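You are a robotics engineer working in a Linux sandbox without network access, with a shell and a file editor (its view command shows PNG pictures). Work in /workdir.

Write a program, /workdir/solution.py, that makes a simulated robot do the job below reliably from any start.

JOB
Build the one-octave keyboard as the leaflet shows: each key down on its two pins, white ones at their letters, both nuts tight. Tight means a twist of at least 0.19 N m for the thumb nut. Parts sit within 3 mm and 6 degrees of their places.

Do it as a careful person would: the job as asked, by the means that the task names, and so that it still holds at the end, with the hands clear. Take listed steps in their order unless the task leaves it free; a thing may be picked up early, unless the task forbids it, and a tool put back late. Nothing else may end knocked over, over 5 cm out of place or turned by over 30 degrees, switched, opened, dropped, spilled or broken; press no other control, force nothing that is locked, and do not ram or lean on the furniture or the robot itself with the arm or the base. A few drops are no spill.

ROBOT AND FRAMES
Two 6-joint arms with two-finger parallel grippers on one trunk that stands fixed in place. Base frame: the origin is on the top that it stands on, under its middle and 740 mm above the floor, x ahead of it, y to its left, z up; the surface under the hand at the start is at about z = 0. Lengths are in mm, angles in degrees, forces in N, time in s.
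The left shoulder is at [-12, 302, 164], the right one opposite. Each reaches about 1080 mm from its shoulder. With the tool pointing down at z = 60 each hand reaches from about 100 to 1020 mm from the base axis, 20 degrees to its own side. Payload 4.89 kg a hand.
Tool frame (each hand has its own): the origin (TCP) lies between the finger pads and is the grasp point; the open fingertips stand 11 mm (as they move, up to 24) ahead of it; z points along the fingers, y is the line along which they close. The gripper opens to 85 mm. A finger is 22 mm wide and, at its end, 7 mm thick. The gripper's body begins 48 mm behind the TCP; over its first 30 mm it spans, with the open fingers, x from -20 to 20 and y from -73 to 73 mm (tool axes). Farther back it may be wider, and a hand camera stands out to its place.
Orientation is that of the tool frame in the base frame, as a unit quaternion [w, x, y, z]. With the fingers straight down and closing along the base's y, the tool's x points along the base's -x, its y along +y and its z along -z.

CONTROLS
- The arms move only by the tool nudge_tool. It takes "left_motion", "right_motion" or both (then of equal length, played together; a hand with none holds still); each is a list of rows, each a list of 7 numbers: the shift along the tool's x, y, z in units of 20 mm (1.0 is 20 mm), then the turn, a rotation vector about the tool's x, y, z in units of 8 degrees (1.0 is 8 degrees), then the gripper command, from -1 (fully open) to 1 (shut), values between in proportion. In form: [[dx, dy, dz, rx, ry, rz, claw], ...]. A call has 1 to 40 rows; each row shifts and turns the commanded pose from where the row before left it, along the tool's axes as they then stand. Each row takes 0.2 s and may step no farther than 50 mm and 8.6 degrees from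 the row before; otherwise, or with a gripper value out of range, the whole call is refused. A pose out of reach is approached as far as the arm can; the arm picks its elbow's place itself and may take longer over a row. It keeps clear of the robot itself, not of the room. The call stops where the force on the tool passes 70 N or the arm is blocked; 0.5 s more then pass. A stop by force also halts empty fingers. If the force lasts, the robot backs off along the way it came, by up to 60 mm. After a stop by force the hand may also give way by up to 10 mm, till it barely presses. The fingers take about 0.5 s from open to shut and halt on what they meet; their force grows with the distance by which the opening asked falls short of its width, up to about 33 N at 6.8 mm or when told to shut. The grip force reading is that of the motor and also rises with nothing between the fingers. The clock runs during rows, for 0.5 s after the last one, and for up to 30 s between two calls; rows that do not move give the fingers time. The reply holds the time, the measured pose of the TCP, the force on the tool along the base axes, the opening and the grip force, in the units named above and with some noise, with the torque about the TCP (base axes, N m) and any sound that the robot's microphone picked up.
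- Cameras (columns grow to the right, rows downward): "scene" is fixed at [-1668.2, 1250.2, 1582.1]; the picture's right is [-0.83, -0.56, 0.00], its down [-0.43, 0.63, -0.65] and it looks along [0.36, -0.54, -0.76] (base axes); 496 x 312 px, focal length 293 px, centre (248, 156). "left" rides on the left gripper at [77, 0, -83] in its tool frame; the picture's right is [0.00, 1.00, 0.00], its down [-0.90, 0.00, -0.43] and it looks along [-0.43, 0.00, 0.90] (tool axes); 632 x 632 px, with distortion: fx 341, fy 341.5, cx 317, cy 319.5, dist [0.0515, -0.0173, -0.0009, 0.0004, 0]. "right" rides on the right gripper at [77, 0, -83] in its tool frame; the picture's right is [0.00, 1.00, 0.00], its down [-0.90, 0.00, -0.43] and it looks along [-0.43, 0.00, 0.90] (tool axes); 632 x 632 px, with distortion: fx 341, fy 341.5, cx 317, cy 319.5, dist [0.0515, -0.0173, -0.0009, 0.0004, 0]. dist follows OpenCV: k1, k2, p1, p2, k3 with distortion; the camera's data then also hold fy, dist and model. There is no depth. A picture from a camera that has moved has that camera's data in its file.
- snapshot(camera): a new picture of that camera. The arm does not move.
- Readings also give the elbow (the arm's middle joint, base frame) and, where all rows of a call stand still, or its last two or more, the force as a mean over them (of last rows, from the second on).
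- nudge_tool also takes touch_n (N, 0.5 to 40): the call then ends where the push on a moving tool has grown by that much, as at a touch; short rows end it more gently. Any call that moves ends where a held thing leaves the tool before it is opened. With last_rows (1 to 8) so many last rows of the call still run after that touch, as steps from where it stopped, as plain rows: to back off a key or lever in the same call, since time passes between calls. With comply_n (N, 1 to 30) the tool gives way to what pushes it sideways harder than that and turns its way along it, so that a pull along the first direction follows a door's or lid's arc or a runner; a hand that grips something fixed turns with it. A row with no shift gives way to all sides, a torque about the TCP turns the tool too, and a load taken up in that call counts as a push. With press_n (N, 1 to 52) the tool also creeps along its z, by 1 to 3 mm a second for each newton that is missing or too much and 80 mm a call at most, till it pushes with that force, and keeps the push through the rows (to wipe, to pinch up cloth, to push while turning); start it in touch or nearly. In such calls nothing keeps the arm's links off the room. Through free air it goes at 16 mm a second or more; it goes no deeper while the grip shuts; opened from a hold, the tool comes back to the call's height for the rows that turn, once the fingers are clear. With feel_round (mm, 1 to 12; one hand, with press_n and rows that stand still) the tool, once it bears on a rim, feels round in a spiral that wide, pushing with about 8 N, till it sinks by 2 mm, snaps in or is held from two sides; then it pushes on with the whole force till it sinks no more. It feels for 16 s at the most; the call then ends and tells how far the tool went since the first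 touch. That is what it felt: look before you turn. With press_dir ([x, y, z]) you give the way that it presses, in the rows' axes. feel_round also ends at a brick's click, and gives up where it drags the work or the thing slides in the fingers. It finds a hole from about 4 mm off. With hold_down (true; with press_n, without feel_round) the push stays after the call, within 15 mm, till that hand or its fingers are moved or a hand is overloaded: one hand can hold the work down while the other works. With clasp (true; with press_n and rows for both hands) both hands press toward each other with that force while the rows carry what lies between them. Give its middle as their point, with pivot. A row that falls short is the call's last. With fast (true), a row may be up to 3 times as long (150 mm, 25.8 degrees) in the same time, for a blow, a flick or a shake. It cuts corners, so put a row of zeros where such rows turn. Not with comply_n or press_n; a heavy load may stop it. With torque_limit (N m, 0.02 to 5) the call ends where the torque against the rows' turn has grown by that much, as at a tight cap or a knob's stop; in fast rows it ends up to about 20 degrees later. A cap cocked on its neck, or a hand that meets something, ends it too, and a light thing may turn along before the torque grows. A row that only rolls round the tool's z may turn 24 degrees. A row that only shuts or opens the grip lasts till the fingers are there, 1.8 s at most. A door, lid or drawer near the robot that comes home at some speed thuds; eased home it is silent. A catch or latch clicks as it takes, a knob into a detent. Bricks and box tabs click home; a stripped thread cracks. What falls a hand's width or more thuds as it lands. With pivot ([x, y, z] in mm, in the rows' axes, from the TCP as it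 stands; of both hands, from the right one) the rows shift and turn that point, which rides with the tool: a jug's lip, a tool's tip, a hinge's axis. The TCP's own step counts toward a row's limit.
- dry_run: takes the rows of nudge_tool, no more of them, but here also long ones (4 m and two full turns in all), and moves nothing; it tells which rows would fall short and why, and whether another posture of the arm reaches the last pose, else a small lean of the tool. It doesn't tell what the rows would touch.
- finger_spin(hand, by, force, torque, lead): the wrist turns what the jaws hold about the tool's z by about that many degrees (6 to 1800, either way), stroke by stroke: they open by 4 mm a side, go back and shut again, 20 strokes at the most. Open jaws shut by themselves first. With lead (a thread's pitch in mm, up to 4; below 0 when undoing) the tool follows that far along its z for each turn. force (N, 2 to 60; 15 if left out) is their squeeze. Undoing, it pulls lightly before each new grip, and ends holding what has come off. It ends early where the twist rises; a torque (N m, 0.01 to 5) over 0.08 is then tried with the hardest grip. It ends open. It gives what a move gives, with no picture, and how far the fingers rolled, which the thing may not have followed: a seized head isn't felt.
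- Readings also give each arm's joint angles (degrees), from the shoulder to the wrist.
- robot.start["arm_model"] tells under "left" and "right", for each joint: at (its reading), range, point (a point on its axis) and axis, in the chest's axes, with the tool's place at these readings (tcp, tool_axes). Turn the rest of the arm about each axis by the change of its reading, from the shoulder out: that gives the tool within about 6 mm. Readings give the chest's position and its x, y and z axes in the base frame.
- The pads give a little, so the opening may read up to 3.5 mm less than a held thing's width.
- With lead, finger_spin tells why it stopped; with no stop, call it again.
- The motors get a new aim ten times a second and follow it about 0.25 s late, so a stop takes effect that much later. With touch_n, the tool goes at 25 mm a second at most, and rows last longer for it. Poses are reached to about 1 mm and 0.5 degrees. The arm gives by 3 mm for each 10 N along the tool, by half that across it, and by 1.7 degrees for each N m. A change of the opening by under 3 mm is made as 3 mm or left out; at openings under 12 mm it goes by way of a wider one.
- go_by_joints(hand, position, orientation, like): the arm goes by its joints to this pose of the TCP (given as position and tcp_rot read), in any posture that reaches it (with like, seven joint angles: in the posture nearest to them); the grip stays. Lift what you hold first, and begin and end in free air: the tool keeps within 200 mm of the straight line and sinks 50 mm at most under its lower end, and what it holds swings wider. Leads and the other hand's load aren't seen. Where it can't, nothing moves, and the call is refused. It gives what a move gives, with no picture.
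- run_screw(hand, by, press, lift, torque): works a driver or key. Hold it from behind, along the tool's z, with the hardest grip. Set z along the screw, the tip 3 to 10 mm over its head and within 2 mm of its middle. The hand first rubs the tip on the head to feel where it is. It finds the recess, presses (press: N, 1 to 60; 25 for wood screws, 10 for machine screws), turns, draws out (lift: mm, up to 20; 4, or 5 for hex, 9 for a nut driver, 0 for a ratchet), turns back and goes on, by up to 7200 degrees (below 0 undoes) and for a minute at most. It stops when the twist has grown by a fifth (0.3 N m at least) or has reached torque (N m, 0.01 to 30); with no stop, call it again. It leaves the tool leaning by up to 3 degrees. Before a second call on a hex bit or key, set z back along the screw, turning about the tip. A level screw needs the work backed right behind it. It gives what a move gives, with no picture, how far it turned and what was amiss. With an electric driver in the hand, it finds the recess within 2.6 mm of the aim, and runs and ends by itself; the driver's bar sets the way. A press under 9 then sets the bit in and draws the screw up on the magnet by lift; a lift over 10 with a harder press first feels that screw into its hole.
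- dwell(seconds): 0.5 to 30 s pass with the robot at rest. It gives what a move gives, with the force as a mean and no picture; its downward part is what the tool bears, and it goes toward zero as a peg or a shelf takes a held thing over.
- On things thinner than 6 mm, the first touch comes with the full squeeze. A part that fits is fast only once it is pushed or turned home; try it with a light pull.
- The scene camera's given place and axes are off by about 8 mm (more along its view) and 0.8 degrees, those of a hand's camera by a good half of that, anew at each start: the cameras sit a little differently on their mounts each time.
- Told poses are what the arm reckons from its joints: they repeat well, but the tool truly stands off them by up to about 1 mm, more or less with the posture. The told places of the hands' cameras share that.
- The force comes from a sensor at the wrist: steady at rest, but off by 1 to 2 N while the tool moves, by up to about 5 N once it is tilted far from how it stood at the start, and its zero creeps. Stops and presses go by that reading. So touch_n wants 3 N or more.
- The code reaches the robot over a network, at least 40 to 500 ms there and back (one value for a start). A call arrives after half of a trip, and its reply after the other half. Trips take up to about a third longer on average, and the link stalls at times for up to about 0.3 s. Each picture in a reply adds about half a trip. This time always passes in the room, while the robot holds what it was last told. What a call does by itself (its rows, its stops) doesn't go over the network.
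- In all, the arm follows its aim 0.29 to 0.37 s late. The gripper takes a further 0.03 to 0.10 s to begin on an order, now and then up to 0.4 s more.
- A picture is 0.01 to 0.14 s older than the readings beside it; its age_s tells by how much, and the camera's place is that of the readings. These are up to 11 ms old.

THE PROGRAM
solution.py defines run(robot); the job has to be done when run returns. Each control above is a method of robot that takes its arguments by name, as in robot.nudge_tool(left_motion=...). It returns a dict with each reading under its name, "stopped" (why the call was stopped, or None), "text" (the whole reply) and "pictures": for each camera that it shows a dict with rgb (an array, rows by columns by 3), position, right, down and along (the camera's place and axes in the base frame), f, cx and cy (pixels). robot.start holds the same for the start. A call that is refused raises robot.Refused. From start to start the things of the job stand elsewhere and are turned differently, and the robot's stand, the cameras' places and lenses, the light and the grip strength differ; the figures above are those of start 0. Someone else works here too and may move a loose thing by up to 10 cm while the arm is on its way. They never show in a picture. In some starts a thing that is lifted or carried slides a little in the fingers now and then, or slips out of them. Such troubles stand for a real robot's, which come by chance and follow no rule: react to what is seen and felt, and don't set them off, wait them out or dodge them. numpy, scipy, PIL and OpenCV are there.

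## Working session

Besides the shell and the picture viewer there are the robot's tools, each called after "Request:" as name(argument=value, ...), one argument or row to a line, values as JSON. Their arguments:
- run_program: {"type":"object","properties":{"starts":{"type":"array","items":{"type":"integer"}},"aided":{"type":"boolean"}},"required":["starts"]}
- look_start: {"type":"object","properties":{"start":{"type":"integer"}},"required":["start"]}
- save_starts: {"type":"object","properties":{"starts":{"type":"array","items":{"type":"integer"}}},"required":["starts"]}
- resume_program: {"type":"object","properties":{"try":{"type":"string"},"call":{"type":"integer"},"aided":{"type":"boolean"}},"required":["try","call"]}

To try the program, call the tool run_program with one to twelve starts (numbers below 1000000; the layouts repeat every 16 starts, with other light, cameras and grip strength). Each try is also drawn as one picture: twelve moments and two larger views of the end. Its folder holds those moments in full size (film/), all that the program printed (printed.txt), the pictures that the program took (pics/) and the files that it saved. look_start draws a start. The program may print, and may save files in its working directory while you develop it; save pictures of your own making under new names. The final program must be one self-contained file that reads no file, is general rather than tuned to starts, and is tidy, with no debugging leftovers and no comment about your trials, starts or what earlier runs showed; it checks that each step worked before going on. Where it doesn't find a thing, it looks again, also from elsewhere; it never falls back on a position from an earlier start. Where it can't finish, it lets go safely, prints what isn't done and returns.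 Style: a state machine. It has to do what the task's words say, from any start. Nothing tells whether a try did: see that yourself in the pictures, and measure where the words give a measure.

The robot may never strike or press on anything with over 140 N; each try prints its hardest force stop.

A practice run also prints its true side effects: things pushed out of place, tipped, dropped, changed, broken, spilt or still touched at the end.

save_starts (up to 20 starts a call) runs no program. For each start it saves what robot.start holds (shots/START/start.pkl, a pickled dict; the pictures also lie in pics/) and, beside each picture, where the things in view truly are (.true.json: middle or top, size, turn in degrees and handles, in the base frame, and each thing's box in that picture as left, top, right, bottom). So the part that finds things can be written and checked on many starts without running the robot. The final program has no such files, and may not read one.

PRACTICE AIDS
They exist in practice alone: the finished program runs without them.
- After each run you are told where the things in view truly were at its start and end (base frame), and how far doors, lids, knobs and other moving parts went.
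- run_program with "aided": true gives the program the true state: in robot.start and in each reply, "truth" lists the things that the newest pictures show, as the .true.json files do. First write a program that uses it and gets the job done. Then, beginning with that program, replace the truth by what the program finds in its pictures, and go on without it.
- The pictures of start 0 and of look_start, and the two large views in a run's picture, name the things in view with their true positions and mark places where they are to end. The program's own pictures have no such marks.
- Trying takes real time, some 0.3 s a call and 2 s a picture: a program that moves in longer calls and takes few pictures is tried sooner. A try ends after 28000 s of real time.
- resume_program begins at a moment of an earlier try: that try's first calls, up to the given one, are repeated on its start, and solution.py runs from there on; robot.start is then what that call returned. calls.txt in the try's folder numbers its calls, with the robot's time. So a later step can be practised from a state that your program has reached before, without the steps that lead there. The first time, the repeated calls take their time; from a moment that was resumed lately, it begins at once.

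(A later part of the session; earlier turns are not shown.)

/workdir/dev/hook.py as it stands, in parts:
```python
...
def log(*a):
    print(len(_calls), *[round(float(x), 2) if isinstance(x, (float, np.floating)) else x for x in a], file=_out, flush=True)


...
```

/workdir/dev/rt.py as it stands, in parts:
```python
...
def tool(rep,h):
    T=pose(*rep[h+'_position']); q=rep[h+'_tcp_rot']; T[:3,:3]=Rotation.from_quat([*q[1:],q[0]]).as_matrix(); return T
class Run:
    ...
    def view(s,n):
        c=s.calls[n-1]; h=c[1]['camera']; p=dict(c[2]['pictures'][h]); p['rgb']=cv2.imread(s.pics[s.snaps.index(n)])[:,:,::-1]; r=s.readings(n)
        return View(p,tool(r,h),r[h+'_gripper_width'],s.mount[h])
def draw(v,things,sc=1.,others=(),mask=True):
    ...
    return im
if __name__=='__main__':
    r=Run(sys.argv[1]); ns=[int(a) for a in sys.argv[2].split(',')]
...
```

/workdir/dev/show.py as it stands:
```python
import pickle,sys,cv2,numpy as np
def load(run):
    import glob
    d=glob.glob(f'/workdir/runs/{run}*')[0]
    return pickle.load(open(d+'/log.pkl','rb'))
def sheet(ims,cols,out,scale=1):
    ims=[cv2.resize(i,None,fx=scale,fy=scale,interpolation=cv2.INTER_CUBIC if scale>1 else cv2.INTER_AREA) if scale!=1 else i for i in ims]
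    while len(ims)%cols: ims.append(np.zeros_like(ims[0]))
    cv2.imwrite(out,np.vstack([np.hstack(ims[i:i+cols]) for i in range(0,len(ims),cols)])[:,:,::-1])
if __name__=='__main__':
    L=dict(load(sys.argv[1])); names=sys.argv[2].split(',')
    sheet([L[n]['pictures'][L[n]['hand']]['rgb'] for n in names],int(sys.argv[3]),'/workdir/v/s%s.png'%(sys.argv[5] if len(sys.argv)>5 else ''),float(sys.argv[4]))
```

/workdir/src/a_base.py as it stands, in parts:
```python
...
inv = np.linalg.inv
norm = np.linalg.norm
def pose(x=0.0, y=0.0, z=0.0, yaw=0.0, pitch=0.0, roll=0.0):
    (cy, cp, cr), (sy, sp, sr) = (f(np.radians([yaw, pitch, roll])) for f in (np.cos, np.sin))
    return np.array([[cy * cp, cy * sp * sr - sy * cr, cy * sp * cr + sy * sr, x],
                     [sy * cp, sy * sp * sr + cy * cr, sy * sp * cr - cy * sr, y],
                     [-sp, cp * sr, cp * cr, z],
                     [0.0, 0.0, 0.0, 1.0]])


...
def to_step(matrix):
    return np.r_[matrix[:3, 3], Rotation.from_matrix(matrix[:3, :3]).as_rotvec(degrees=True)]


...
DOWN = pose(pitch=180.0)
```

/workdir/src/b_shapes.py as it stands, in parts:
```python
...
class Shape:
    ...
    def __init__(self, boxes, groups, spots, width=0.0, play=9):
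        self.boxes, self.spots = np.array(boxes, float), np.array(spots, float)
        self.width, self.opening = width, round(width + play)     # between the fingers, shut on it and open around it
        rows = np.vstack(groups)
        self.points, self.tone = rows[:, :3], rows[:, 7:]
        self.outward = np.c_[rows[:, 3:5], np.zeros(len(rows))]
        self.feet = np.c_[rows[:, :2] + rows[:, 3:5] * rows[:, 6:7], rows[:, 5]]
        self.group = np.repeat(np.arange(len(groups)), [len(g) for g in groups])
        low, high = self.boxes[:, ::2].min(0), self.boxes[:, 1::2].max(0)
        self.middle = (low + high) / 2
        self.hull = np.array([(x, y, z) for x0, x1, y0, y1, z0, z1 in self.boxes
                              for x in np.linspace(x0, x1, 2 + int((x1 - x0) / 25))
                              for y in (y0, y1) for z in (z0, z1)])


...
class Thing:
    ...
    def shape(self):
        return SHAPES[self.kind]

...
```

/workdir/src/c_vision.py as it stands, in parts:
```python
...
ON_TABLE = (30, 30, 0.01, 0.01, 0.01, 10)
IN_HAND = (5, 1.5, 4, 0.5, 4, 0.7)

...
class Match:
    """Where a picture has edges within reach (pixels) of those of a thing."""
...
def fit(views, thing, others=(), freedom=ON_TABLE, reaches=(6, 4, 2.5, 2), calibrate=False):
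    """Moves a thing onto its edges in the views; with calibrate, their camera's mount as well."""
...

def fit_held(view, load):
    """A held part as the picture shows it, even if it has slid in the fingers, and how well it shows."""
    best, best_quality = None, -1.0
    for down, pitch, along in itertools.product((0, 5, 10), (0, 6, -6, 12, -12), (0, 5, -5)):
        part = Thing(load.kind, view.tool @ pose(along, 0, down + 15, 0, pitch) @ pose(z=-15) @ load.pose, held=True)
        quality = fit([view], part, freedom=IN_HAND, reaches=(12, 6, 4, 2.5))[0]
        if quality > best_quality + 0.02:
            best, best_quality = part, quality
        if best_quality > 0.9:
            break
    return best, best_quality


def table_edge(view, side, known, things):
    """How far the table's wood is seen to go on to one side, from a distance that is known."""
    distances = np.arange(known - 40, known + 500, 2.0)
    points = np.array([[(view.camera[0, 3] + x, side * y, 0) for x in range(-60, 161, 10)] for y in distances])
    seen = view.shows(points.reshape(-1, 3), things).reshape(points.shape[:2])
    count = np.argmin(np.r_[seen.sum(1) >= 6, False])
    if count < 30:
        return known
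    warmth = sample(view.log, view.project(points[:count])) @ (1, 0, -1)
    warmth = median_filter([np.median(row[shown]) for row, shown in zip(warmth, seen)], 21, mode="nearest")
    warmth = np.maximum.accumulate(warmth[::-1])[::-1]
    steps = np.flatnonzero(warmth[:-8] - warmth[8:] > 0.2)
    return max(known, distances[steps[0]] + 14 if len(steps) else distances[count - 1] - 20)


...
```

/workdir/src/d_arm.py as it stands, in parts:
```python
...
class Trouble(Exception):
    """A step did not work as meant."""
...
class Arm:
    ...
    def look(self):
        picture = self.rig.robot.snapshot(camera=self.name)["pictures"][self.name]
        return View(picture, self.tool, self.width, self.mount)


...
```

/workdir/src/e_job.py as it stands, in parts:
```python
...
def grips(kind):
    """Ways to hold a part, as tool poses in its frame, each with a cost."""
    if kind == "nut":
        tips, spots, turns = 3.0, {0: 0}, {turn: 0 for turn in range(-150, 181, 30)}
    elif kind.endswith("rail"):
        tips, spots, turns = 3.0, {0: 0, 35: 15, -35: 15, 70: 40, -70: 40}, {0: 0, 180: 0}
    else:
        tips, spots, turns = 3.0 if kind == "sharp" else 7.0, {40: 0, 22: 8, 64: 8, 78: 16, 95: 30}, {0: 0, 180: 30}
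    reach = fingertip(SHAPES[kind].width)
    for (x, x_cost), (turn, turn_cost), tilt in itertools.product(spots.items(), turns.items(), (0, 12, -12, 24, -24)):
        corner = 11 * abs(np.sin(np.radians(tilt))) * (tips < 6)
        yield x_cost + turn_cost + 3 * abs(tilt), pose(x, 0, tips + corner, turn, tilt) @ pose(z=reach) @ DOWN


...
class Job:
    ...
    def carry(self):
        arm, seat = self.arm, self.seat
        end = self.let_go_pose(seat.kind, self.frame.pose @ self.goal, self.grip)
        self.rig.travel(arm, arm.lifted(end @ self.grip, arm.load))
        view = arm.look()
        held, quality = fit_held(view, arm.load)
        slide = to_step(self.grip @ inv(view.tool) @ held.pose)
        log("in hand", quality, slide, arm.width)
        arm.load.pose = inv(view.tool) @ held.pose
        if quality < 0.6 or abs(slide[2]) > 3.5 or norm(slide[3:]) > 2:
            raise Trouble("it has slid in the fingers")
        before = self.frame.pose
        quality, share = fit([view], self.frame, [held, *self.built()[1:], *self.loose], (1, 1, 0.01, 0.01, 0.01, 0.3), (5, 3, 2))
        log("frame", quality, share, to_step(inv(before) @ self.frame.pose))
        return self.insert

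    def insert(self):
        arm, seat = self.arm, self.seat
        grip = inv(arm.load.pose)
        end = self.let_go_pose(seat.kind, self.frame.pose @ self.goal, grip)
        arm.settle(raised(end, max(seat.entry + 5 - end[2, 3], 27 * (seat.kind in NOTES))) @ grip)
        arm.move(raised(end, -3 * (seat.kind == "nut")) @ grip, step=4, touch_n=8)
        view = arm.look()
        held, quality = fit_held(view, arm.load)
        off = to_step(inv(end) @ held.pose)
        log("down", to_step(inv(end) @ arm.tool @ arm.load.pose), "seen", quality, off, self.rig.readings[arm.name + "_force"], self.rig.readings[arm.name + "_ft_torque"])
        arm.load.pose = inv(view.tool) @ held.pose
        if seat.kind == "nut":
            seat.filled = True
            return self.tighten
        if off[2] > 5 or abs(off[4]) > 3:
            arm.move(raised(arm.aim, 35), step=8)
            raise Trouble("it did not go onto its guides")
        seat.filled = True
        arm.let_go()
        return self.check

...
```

```bash
cd /workdir; cat runs/014*/log.txt | cut -c1-260
```

```text
3 frame 0.87 [ 365.8  -192.34    0.  ]
11 calibrated right 0.95 [ 1.09  2.39 -4.42 -0.14  0.24 -0.41] [ 366.69 -189.58   -0.  ] 1.72
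13 scan 310 -369.58 [731, 580] E(323,-485) A(322,-438) C(331,-399) D(301,-595) B(267,-541) F(314,-344) key(372,-664)
15 scan 310 -549.58 [731, 580] D(301,-596) A(321,-439) C(330,-399) F(313,-345) E(323,-485) G(345,-671) B(267,-542)
24 calibrated left 0.96 [ 2.14  3.31 -9.54 -0.17 -0.17 -0.2 ] [ 365.22 -189.      0.  ] 1.67
26 scan 310 10.42 [731, 580] felt rail(251,190) stop rail(398,266) nut(144,84) sharp(348,57) sharp(367,102) sharp(304,-19) sharp(350,137) sharp(360,27) F(313,-341) D(301,-596) A(321,-439) C(330,-399) E(323,-485) G(345,-671) B(267,-542)
28 scan 310 190.42 [731, 580] felt rail(251,190) nut(144,84) sharp(348,57) sharp(360,27) sharp(350,138) sharp(304,-19) stop rail(398,266) sharp(367,101) F(313,-341) D(301,-596) A(321,-439) C(330,-399) E(323,-485) G(345,-671) B(267,-542)
28 ===== the felt rail 49.9
28 plan 117 left [251.5  190.89   7.  ] [  0.     0.    27.39   0.    -0.   180.  ]
29 dry 40 every row is in reach
31 pre-grasp 1.0 1.0 [-1.2  -0.06 -0.   -0.   -0.   -0.01]
33 width 18.0 miss [ 0.43 -0.62  0.39  0.23  0.01 -0.05]
36 in hand 0.94 [ 0.16 -0.4  -1.12  0.   -0.44  0.01] 18.0
36 frame 0.75 0.34 [-0.14 -0.38  0.    0.   -0.   -0.01]
37   miss [-0.61 -0.16  0.22  0.    0.12 -0.14]
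38   miss [-0.41 -0.35 -0.49  0.08  0.2  -0.14]
40 down [ 0.67 -0.44 -0.5   0.08 -0.2   0.14] seen 0.9 [-0.6  -0.06  5.37  0.09  1.51  0.19] [0.1, -0.5, 0.1] [0.08, 0.0, 0.01]
41 TROUBLE it did not go onto its guides
43 stopped: stopped in row 9 (left hand): the force on the tool changed by as much as was asked; the commanded pose now lies on the row's line, as far along as the tool got
45 ===== the felt rail 88.5
45 plan 117 left [250.3  190.76   7.  ] [  0.     0.    27.39   0.    -0.   180.  ]
46 dry 17 every row is in reach
48 pre-grasp 1.0 1.0 [ 1.25  0.77 -0.    0.   -0.   -0.23]
50 width 18.0 miss [ 0.21 -0.49 -0.01 -0.    0.11 -0.05]
53 in hand 0.94 [ 0.7   0.03 -1.39  0.   -0.44 -0.01] 18.0
53 frame 0.75 0.32 [-0.27 -0.12 -0.    0.   -0.    0.01]
54   miss [ 0.05 -0.42  0.69 -0.32  0.11  0.22]
55   miss [ 0.21  0.69  0.29  0.32  0.12 -0.27]
56   miss [-0.47 -0.03 -0.11 -0.24  0.19  0.22]
58 down [ 0.48  0.32 -0.18 -0.16 -0.27 -0.22] seen 0.78 [-1.2   0.06  4.66 -0.15  0.38 -0.21] [0.5, -0.3, 0.1] [0.05, 0.06, 0.02]
61 check 0.98 0.93 [-0.26  0.3   0.07 -0.01 -0.52 -0.33]
61 ===== the key C sharp 109.2
61 plan 96 right [304.79 -19.15  14.5 ] [40.   0.  27.5  0.  -0.   0. ]
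63 dry 21 every row is in reach
65 pre-grasp 0.79 0.96 [ 0.85 -1.04 -0.    0.   -0.    0.16]
67 width 11.6 miss [-0.47 -0.21  0.1  -0.    0.    0.11]
70 in hand 0.94 [ 1.3   0.01 -3.99 -0.   -1.28 -0.02] 11.6
70 TROUBLE it has slid in the fingers
74 ===== the key C sharp 134.9
74 plan 96 right [305.75 -20.02  14.5 ] [40.   0.  27.5  0.  -0.   0. ]
75 dry 8 every row is in reach
77 pre-grasp 0.84 0.94 [-1.42 -0.21 -0.    0.    0.    0.23]
79 width 11.6 miss [-0.12  0.25 -0.2  -0.01  0.11  0.23]
82 in hand 0.95 [ 1.02 -0.21 -1.85  0.01  0.5   0.09] 11.6
82 frame 0.97 0.3 [ 1.85 -0.21 -0.    0.    0.    0.08]
83   miss [-0.08  0.06  0.08 -0.12  0.03 -0.29]
84   miss [-0.18  0.06 -0.22 -0.12  0.03  0.28]
85   miss [-0.18  0.06 -0.02 -0.12  0.03  0.28]
87 down [ 0.46 -0.04 -0.56  0.    0.03  0.29] seen 0.8 [  9.69  -0.11 -12.74  -0.01  -9.96   0.51] [0.3, 0.3, -0.8] [-0.05, 0.05, 0.0]
88 TROUBLE it did not go onto its guides
90 stopped: stopped in row 9 (right hand): the force on the tool changed by as much as was asked; the commanded pose now lies on the row's line, as far along as the tool got
92 ===== the key C sharp 163.0
92 plan 96 right [304.35 -20.32  14.5 ] [40.   0.  27.5  0.  -0.   0. ]
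93 dry 10 every row is in reach
95 pre-grasp 0.62 0.96 [ 1.2  -0.59 -0.    0.    0.   -0.01]
97 scan 304.35 -20.32 [731, 580] sharp(367,101) sharp(351,137) nut(145,83) sharp(361,27) sharp(296,-21) sharp(349,56) F(314,-342) stop rail(398,266) D(301,-596) A(321,-439) C(330,-399) E(323,-485) G(345,-671) B(267,-542)
97 TROUBLE it is not where it was seen
97 ===== the key C sharp 170.7
97 plan 95 right [296.08 -21.77  14.5 ] [40.   0.  27.5  0.  -0.   0. ]
98 dry 13 every row is in reach
100 pre-grasp 0.84 0.96 [-0.58 -0.02 -0.    0.    0.    0.  ]
102 width 11.6 miss [ 0.01  0.44 -0.2   0.11  0.01  0.06]
105 in hand 0.94 [ 1.89  0.3  -4.16 -0.01 -0.84  0.11] 11.6
105 TROUBLE it has slid in the fingers
109 ===== the key C sharp 192.4
109 plan 95 right [295.51 -21.87  14.5 ] [40.   0.  27.5  0.  -0.   0. ]
110 dry 9 every row is in reach
112 pre-grasp 0.83 0.94 [-0.97 -0.55 -0.    0.    0.   -0.01]
114 width 11.6 miss [ 0.1  -0.29 -0.    0.   -0.   -0.29]
117 in hand 0.94 [ 1.6  -0.27 -3.81  0.01 -0.54 -0.06] 11.6
117 TROUBLE it has slid in the fingers
121 ===== the key C sharp 212.2
121 cpu 30.38
```

```bash
cd /workdir/dev && cat >> rt.py <<'E'
def truth(r,n,name=None,near=None):
    T=r.calls[n-1][2].get('truth') or []
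    T=[t for t in T if (name is None or name in t['name'])]
    if near is not None: T=sorted(T,key=lambda t:norm(np.array(t['centre'])-near))[:1]
    return [(t['name'],t['centre'],t['yaw'],t['tilt'],t['foot_top_z']) for t in T]
E
python3 - <<'E'
import re
s=open('/workdir/dev/rt.py').read()
m=s[s.index("if __name__"):s.index("def truth")]
open('/workdir/dev/rt.py','w').write(s.replace(m,'')+m)
E
cat > t7.py <<'E'
from rt import *
r=Run('014'); ims=[]
for n,k,g in ((36,'felt rail',pose(0,0,27.39)@DOWN),(40,'felt rail',pose(0,0,27.39)@DOWN),*[(n,'sharp',pose(40,0,27.5)@DOWN) for n in (70,82,87,105,117)]):
    v=r.view(n); t,q=fit_held(v,Thing(k,inv(g))); nom=Thing(k,v.tool@inv(g),True); print(n,q,to_step(g@inv(v.tool)@t.pose),nom.middle,truth(r,n,k,v.tool[:3,3])); ims.append(draw(v,[t],2.2))
sheet([i[:1250,560:830] for i in ims],7,'../v/s1.png')
E
python3 t7.py
```

```text
36 0.9395833333333334 [-0.16  0.4  -1.13 -0.    0.45  0.01] [ 469.37 -186.69  112.81] [('felt rail', [470.0, -187.0, 114.0], -89.0, 0, [106.0, 121.0])]
40 0.9 [ 1.13  0.02  4.89 -0.02 -1.39  0.07] [ 470.07 -185.79   23.61] [('felt rail', [470.0, -186.0, 25.0], -88.0, 0, [17.0, 32.0])]
70 0.9380464480874318 [ 1.31  0.01 -3.98 -0.   -1.28 -0.02] [ 384.36 -128.12  119.78] [('sharp key', [382.0, -128.0, 120.0], -88.0, 0, [105.0, 134.0])]
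82 0.952682563338301 [ 1.03 -0.21 -1.86  0.02  0.49  0.09] [ 384.56 -127.77  119.42] [('sharp key', [383.0, -128.0, 119.0], -88.0, 1, [104.0, 134.0])]
87 0.785916860916861 [  9.27  -0.3  -13.24   0.    -8.37   0.27] [ 385.12 -127.74   45.95] [('sharp key', [384.0, -128.0, 46.0], -88.0, 1, [30.0, 61.0])]
105 0.9685931899641578 [ 1.83  0.31 -3.93 -0.01 -1.14  0.12] [ 386.36 -128.61  119.38] [('sharp key', [385.0, -128.0, 119.0], -88.0, 1, [104.0, 134.0])]
117 0.9399641577060932 [ 1.93 -0.26 -4.15  0.01 -1.14 -0.05] [ 385.78 -127.76  119.84] [('sharp key', [384.0, -128.0, 120.0], -88.0, 1, [105.0, 134.0])]
```

View /workdir/v/s1.png

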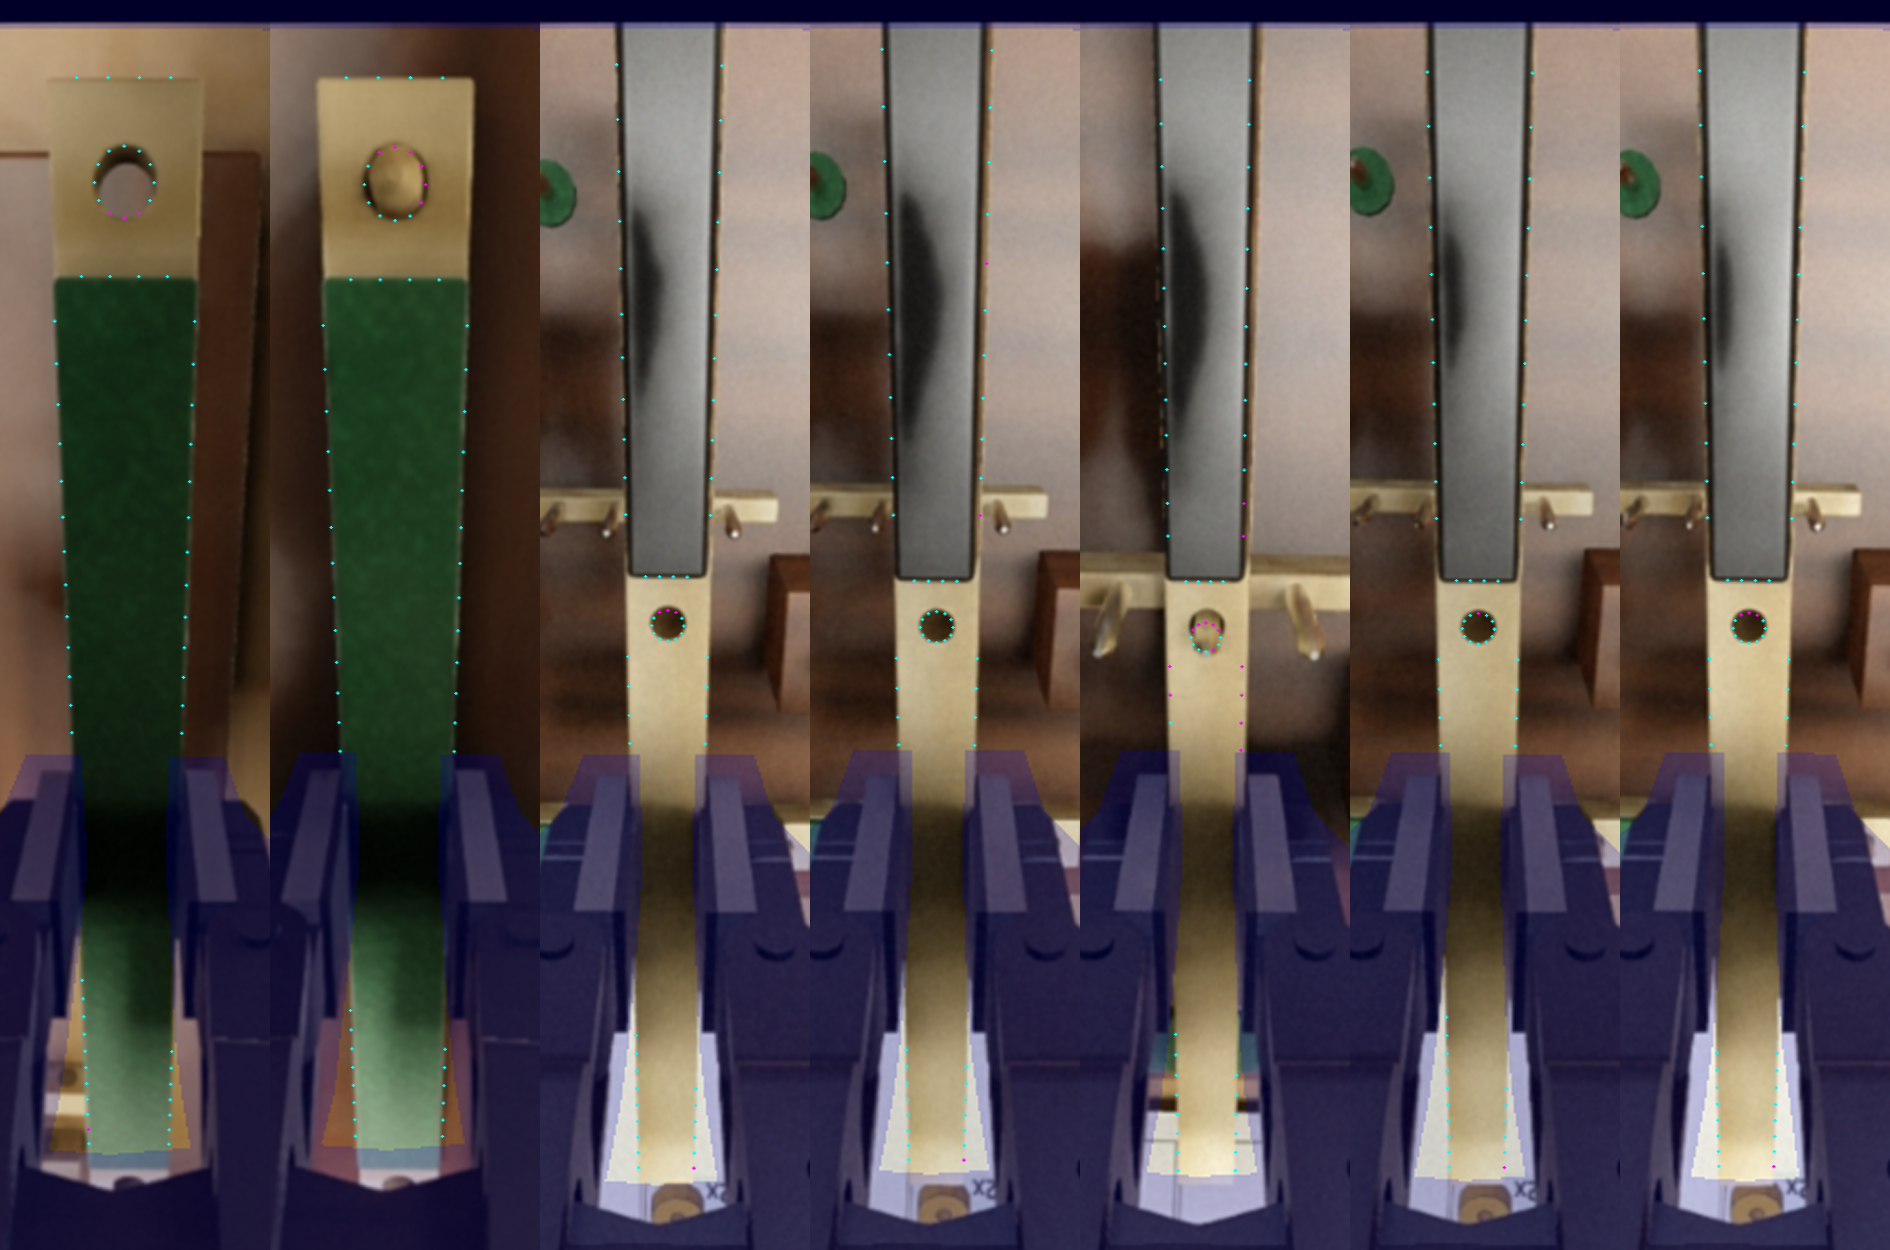

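```bash
cd /workdir && python3 - <<'E'
import pickle
s,c=pickle.load(open('runs/014_start3/calls.pkl','rb'))
print([(n,list(r.get('pictures',{}))) for n,k,r in c[:8]]); print(c[42][2]['text'][:600])
def sub(p,*pairs):
    s=open(p).read()
    for a,b in pairs:
        assert s.count(a)==1,(p,a,s.count(a)); s=s.replace(a,b)
    open(p,'w').write(s)
s=open('src/c_vision.py').read()
a=s.index('def fit_held('); b=s.index('def table_edge')
s=s[:a]+'''def is_steady(view, part):
    """Whether the straight edges of a held part all show where they are thought to be."""
    match = Match(view, part, (), 3)
    near = match.found & (abs(match.offset) < 2.8)
    rates = [near[match.group == group].mean() for group in part.shape.straight if (match.group == group).sum() >= 3]
    log("  steady", np.array(rates), np.array([np.median(match.offset[match.group == group]) for group in part.shape.straight if (match.group == group).sum() >= 3]))
    return min(rates, default=1.0) >= 0.5


'''+s[b:]
s=s.replace("IN_HAND = (5, 1.5, 4, 0.5, 4, 0.7)","IN_HAND = (2, 1.5, 0.01, 0.01, 0.01, 0.3)")
open('src/c_vision.py','w').write(s)
sub('src/b_shapes.py',('''        low, high = self.boxes''','''        self.straight = [i for i, group in enumerate(groups) if group[0][3:5] == group[-1][3:5]]
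        low, high = self.boxes'''))
sub('src/e_job.py',
('{0: 0, 35: 15, -35: 15, 70: 40, -70: 40}, {0: 0, 180: 0}','{12: 0, -12: 0, 40: 15, -40: 15, 70: 40, -70: 40}, {0: 0, 180: 0}'),
('{40: 0, 22: 8, 64: 8, 78: 16, 95: 30}','{62: 0, 78: 10, 40: 12, 22: 20, 95: 30}'),
('''        corner = 11''','''        if kind.endswith("rail") and (x > 0) != (turn == 180):     # the camera is to see a hole
            continue
        corner = 11'''),
('''        held, quality = fit_held(view, arm.load)
        slide = to_step(self.grip @ inv(view.tool) @ held.pose)
        log("in hand", quality, slide, arm.width)
        arm.load.pose = inv(view.tool) @ held.pose
        if quality < 0.6 or abs(slide[2]) > 3.5 or norm(slide[3:]) > 2:
            raise Trouble("it has slid in the fingers")
''','''        held = Thing(seat.kind, view.tool @ arm.load.pose, held=True)
        quality, _ = fit([view], held, freedom=IN_HAND, reaches=(10, 5, 3))
        slide = to_step(self.grip @ inv(view.tool) @ held.pose)
        log("in hand", quality, slide, arm.width)
        if not is_steady(view, held) or quality < 0.55 or norm(slide[:2]) > 3.5:
            raise Trouble("it has slid in the fingers")
        arm.load.pose = inv(view.tool) @ held.pose
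'''),
('(1, 1, 0.01, 0.01, 0.01, 0.3), (5, 3, 2))','(1, 1, 0.01, 0.01, 0.01, 0.3), (8, 5, 3, 2))'),
('''        held, quality = fit_held(view, arm.load)
        off = to_step(inv(end) @ held.pose)
        log("down", to_step(inv(end) @ arm.tool @ arm.load.pose), "seen", quality, off, self.rig''','''        held = Thing(seat.kind, view.tool @ arm.load.pose, held=True)
        off = to_step(inv(end) @ held.pose)
        log("down", off, self.rig'''),
('''        arm.load.pose = inv(view.tool) @ held.pose
        if seat.kind == "nut":''','''        if seat.kind == "nut":'''),
('if off[2] > 5 or abs(off[4]) > 3:','if not is_steady(view, held) or off[2] > 6:'))
E
sh dev/build.sh
```

```text
[('nudge_tool', []), ('nudge_tool', []), ('snapshot', ['right']), ('nudge_tool', []), ('snapshot', ['right']), ('nudge_tool', []), ('snapshot', ['right']), ('nudge_tool', [])]
time: 85.9
left_position: [252.0, 191.3, 26.6]
left_tcp_rot: [0.001, 1.0, 0.026, 0.007]
left_force: [0.1, -0.6, 0.4]
left_ft_torque: [0.08, -0.03, 0.0]
left_gripper_width: 18.0
left_gripper_force: 41.0
left_joint angles: [23.6, -9.1, 0.0, 152.9, 144.6, 90.3, -153.4]
left_elbow: [-3.9, 439.9, 584.0]
right_position: [415.4, -425.4, 500.4]
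right_tcp_rot: [0.001, 0.001, 1.0, -0.002]
right_force: [-0.6, -0.1, -0.8]
right_ft_torque: [0.0, -0.07, -0.01]
right_gripper_width: 29.6
right_gripper_force: 0.0
right_joint angles: [-22.9, -16.9, 0.0, 81.0, 64.2, 90.2, -22.8]
right_elbow: [-51.1, -366.0, 570.
```

Request:
run_program(
  starts=[3,0],
  aided=true,
)

```text
start 3: the program ran to its end; ended at 731 s after 371 calls; force stops 0; side effects: none; picture: runs/015_start3/film.png
truly, at the start (base frame, mm): key frame middle [350.0, -190.0, 39.0], turned -88.0 degrees; note c key middle [330.0, -399.0, 9.0], turned -91.0 degrees; sharp key middle [304.0, -20.0, 15.0], turned -83.0 degrees; note d key middle [300.0, -595.0, 9.0], turned -90.0 degrees; sharp key middle [360.0, 27.0, 15.0], turned -87.0 degrees; note e key middle [322.0, -485.0, 9.0], turned -88.0 degrees; note f key middle [313.0, -344.0, 9.0], turned -90.0 degrees; sharp key middle [348.0, 57.0, 15.0], turned -90.0 degrees; note g key middle [345.0, -671.0, 9.0], turned -80.0 degrees; sharp key middle [366.0, 101.0, 15.0], turned -91.0 degrees; note a key middle [321.0, -438.0, 9.0], turned -90.0 degrees; sharp key middle [350.0, 137.0, 15.0], turned -89.0 degrees; note b key middle [267.0, -542.0, 9.0], turned -89.0 degrees; felt rail middle [251.0, 190.0, 7.0], turned -177.0 degrees; stop rail middle [398.0, 266.0, 7.0], turned -177.0 degrees; keyboard leaflet middle [622.0, -197.0, 133.0], turned -89.0 degrees
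truly, at the end (base frame, mm): key frame middle [349.0, -189.0, 39.0], turned -88.0 degrees; note c key middle [356.0, -119.0, 39.0], turned -88.0 degrees; sharp key middle [382.0, -126.0, 45.0], turned -87.0 degrees; note d key middle [357.0, -142.0, 39.0], turned -88.0 degrees; sharp key middle [387.0, -222.0, 45.0], turned -87.0 degrees; note e key middle [357.0, -165.0, 39.0], turned -88.0 degrees; note f key middle [358.0, -188.0, 39.0], turned -88.0 degrees; sharp key middle [385.0, -195.0, 45.0], turned -88.0 degrees; note g key middle [359.0, -212.0, 39.0], turned -88.0 degrees; sharp key middle [387.0, -250.0, 45.0], turned -88.0 degrees; note a key middle [360.0, -235.0, 39.0], turned -88.0 degrees; sharp key middle [383.0, -154.0, 45.0], turned -87.0 degrees; note b key middle [361.0, -259.0, 39.0], turned -87.0 degrees; felt rail middle [468.0, -184.0, 23.0], turned -88.0 degrees; stop rail middle [394.0, -187.0, 60.0], turned 92.0 degrees; thumb nut middle [439.0, -279.0, 23.0], turned -107.0 degrees

start 0: the program ran to its end; ended at 396 s after 278 calls; force stops 0; side effects: none; picture: runs/015_start0/film.png
truly, at the start (base frame, mm): key frame middle [307.0, -79.0, 39.0], turned -89.0 degrees; note c key middle [313.0, -291.0, 9.0], turned -89.0 degrees; sharp key middle [337.0, 87.0, 15.0], turned -90.0 degrees; note d key middle [297.0, -500.0, 9.0], turned -93.0 degrees; sharp key middle [348.0, 116.0, 15.0], turned -90.0 degrees; note e key middle [376.0, -375.0, 9.0], turned -90.0 degrees; note f key middle [308.0, -235.0, 9.0], turned -87.0 degrees; sharp key middle [332.0, 155.0, 15.0], turned -90.0 degrees; note g key middle [272.0, -550.0, 9.0], turned -89.0 degrees; sharp key middle [342.0, 190.0, 15.0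], turned -92.0 degrees; note a key middle [296.0, -334.0, 9.0], turned 90.0 degrees; sharp key middle [358.0, 239.0, 15.0], turned -89.0 degrees; note b key middle [383.0, -437.0, 9.0], turned -85.0 degrees; felt rail middle [383.0, 297.0, 7.0], turned -179.0 degrees; stop rail middle [301.0, 371.0, 7.0], turned -174.0 degrees; keyboard leaflet middle [628.0, -71.0, 133.0], turned -90.0 degrees
truly, at the end (base frame, mm): key frame middle [307.0, -79.0, 39.0], turned -89.0 degrees; note c key middle [315.0, -8.0, 39.0], turned -89.0 degrees; sharp key middle [343.0, -112.0, 45.0], turned -88.0 degrees; note d key middle [316.0, -31.0, 39.0], turned -89.0 degrees; sharp key middle [344.0, -141.0, 45.0], turned -90.0 degrees; note e key middle [316.0, -55.0, 39.0], turned -89.0 degrees; note f key middle [334.0, -214.0, 9.0], turned 92.0 degrees; sharp key middle [343.0, -86.0, 45.0], turned -88.0 degrees; note g key middle [272.0, -550.0, 9.0], turned -89.0 degrees; sharp key middle [342.0, -46.0, 45.0], turned -89.0 degrees; note a key middle [296.0, -334.0, 9.0], turned 90.0 degrees; sharp key middle [342.0, -16.0, 45.0], turned -89.0 degrees; note b key middle [383.0, -437.0, 9.0], turned -85.0 degrees; felt rail middle [427.0, -77.0, 23.0], turned 91.0 degrees; stop rail middle [301.0, 371.0, 7.0], turned -174.0 degrees; thumb nut middle [190.0, 85.0, 7.0], turned 152.0 degrees
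Not done: the key F
```

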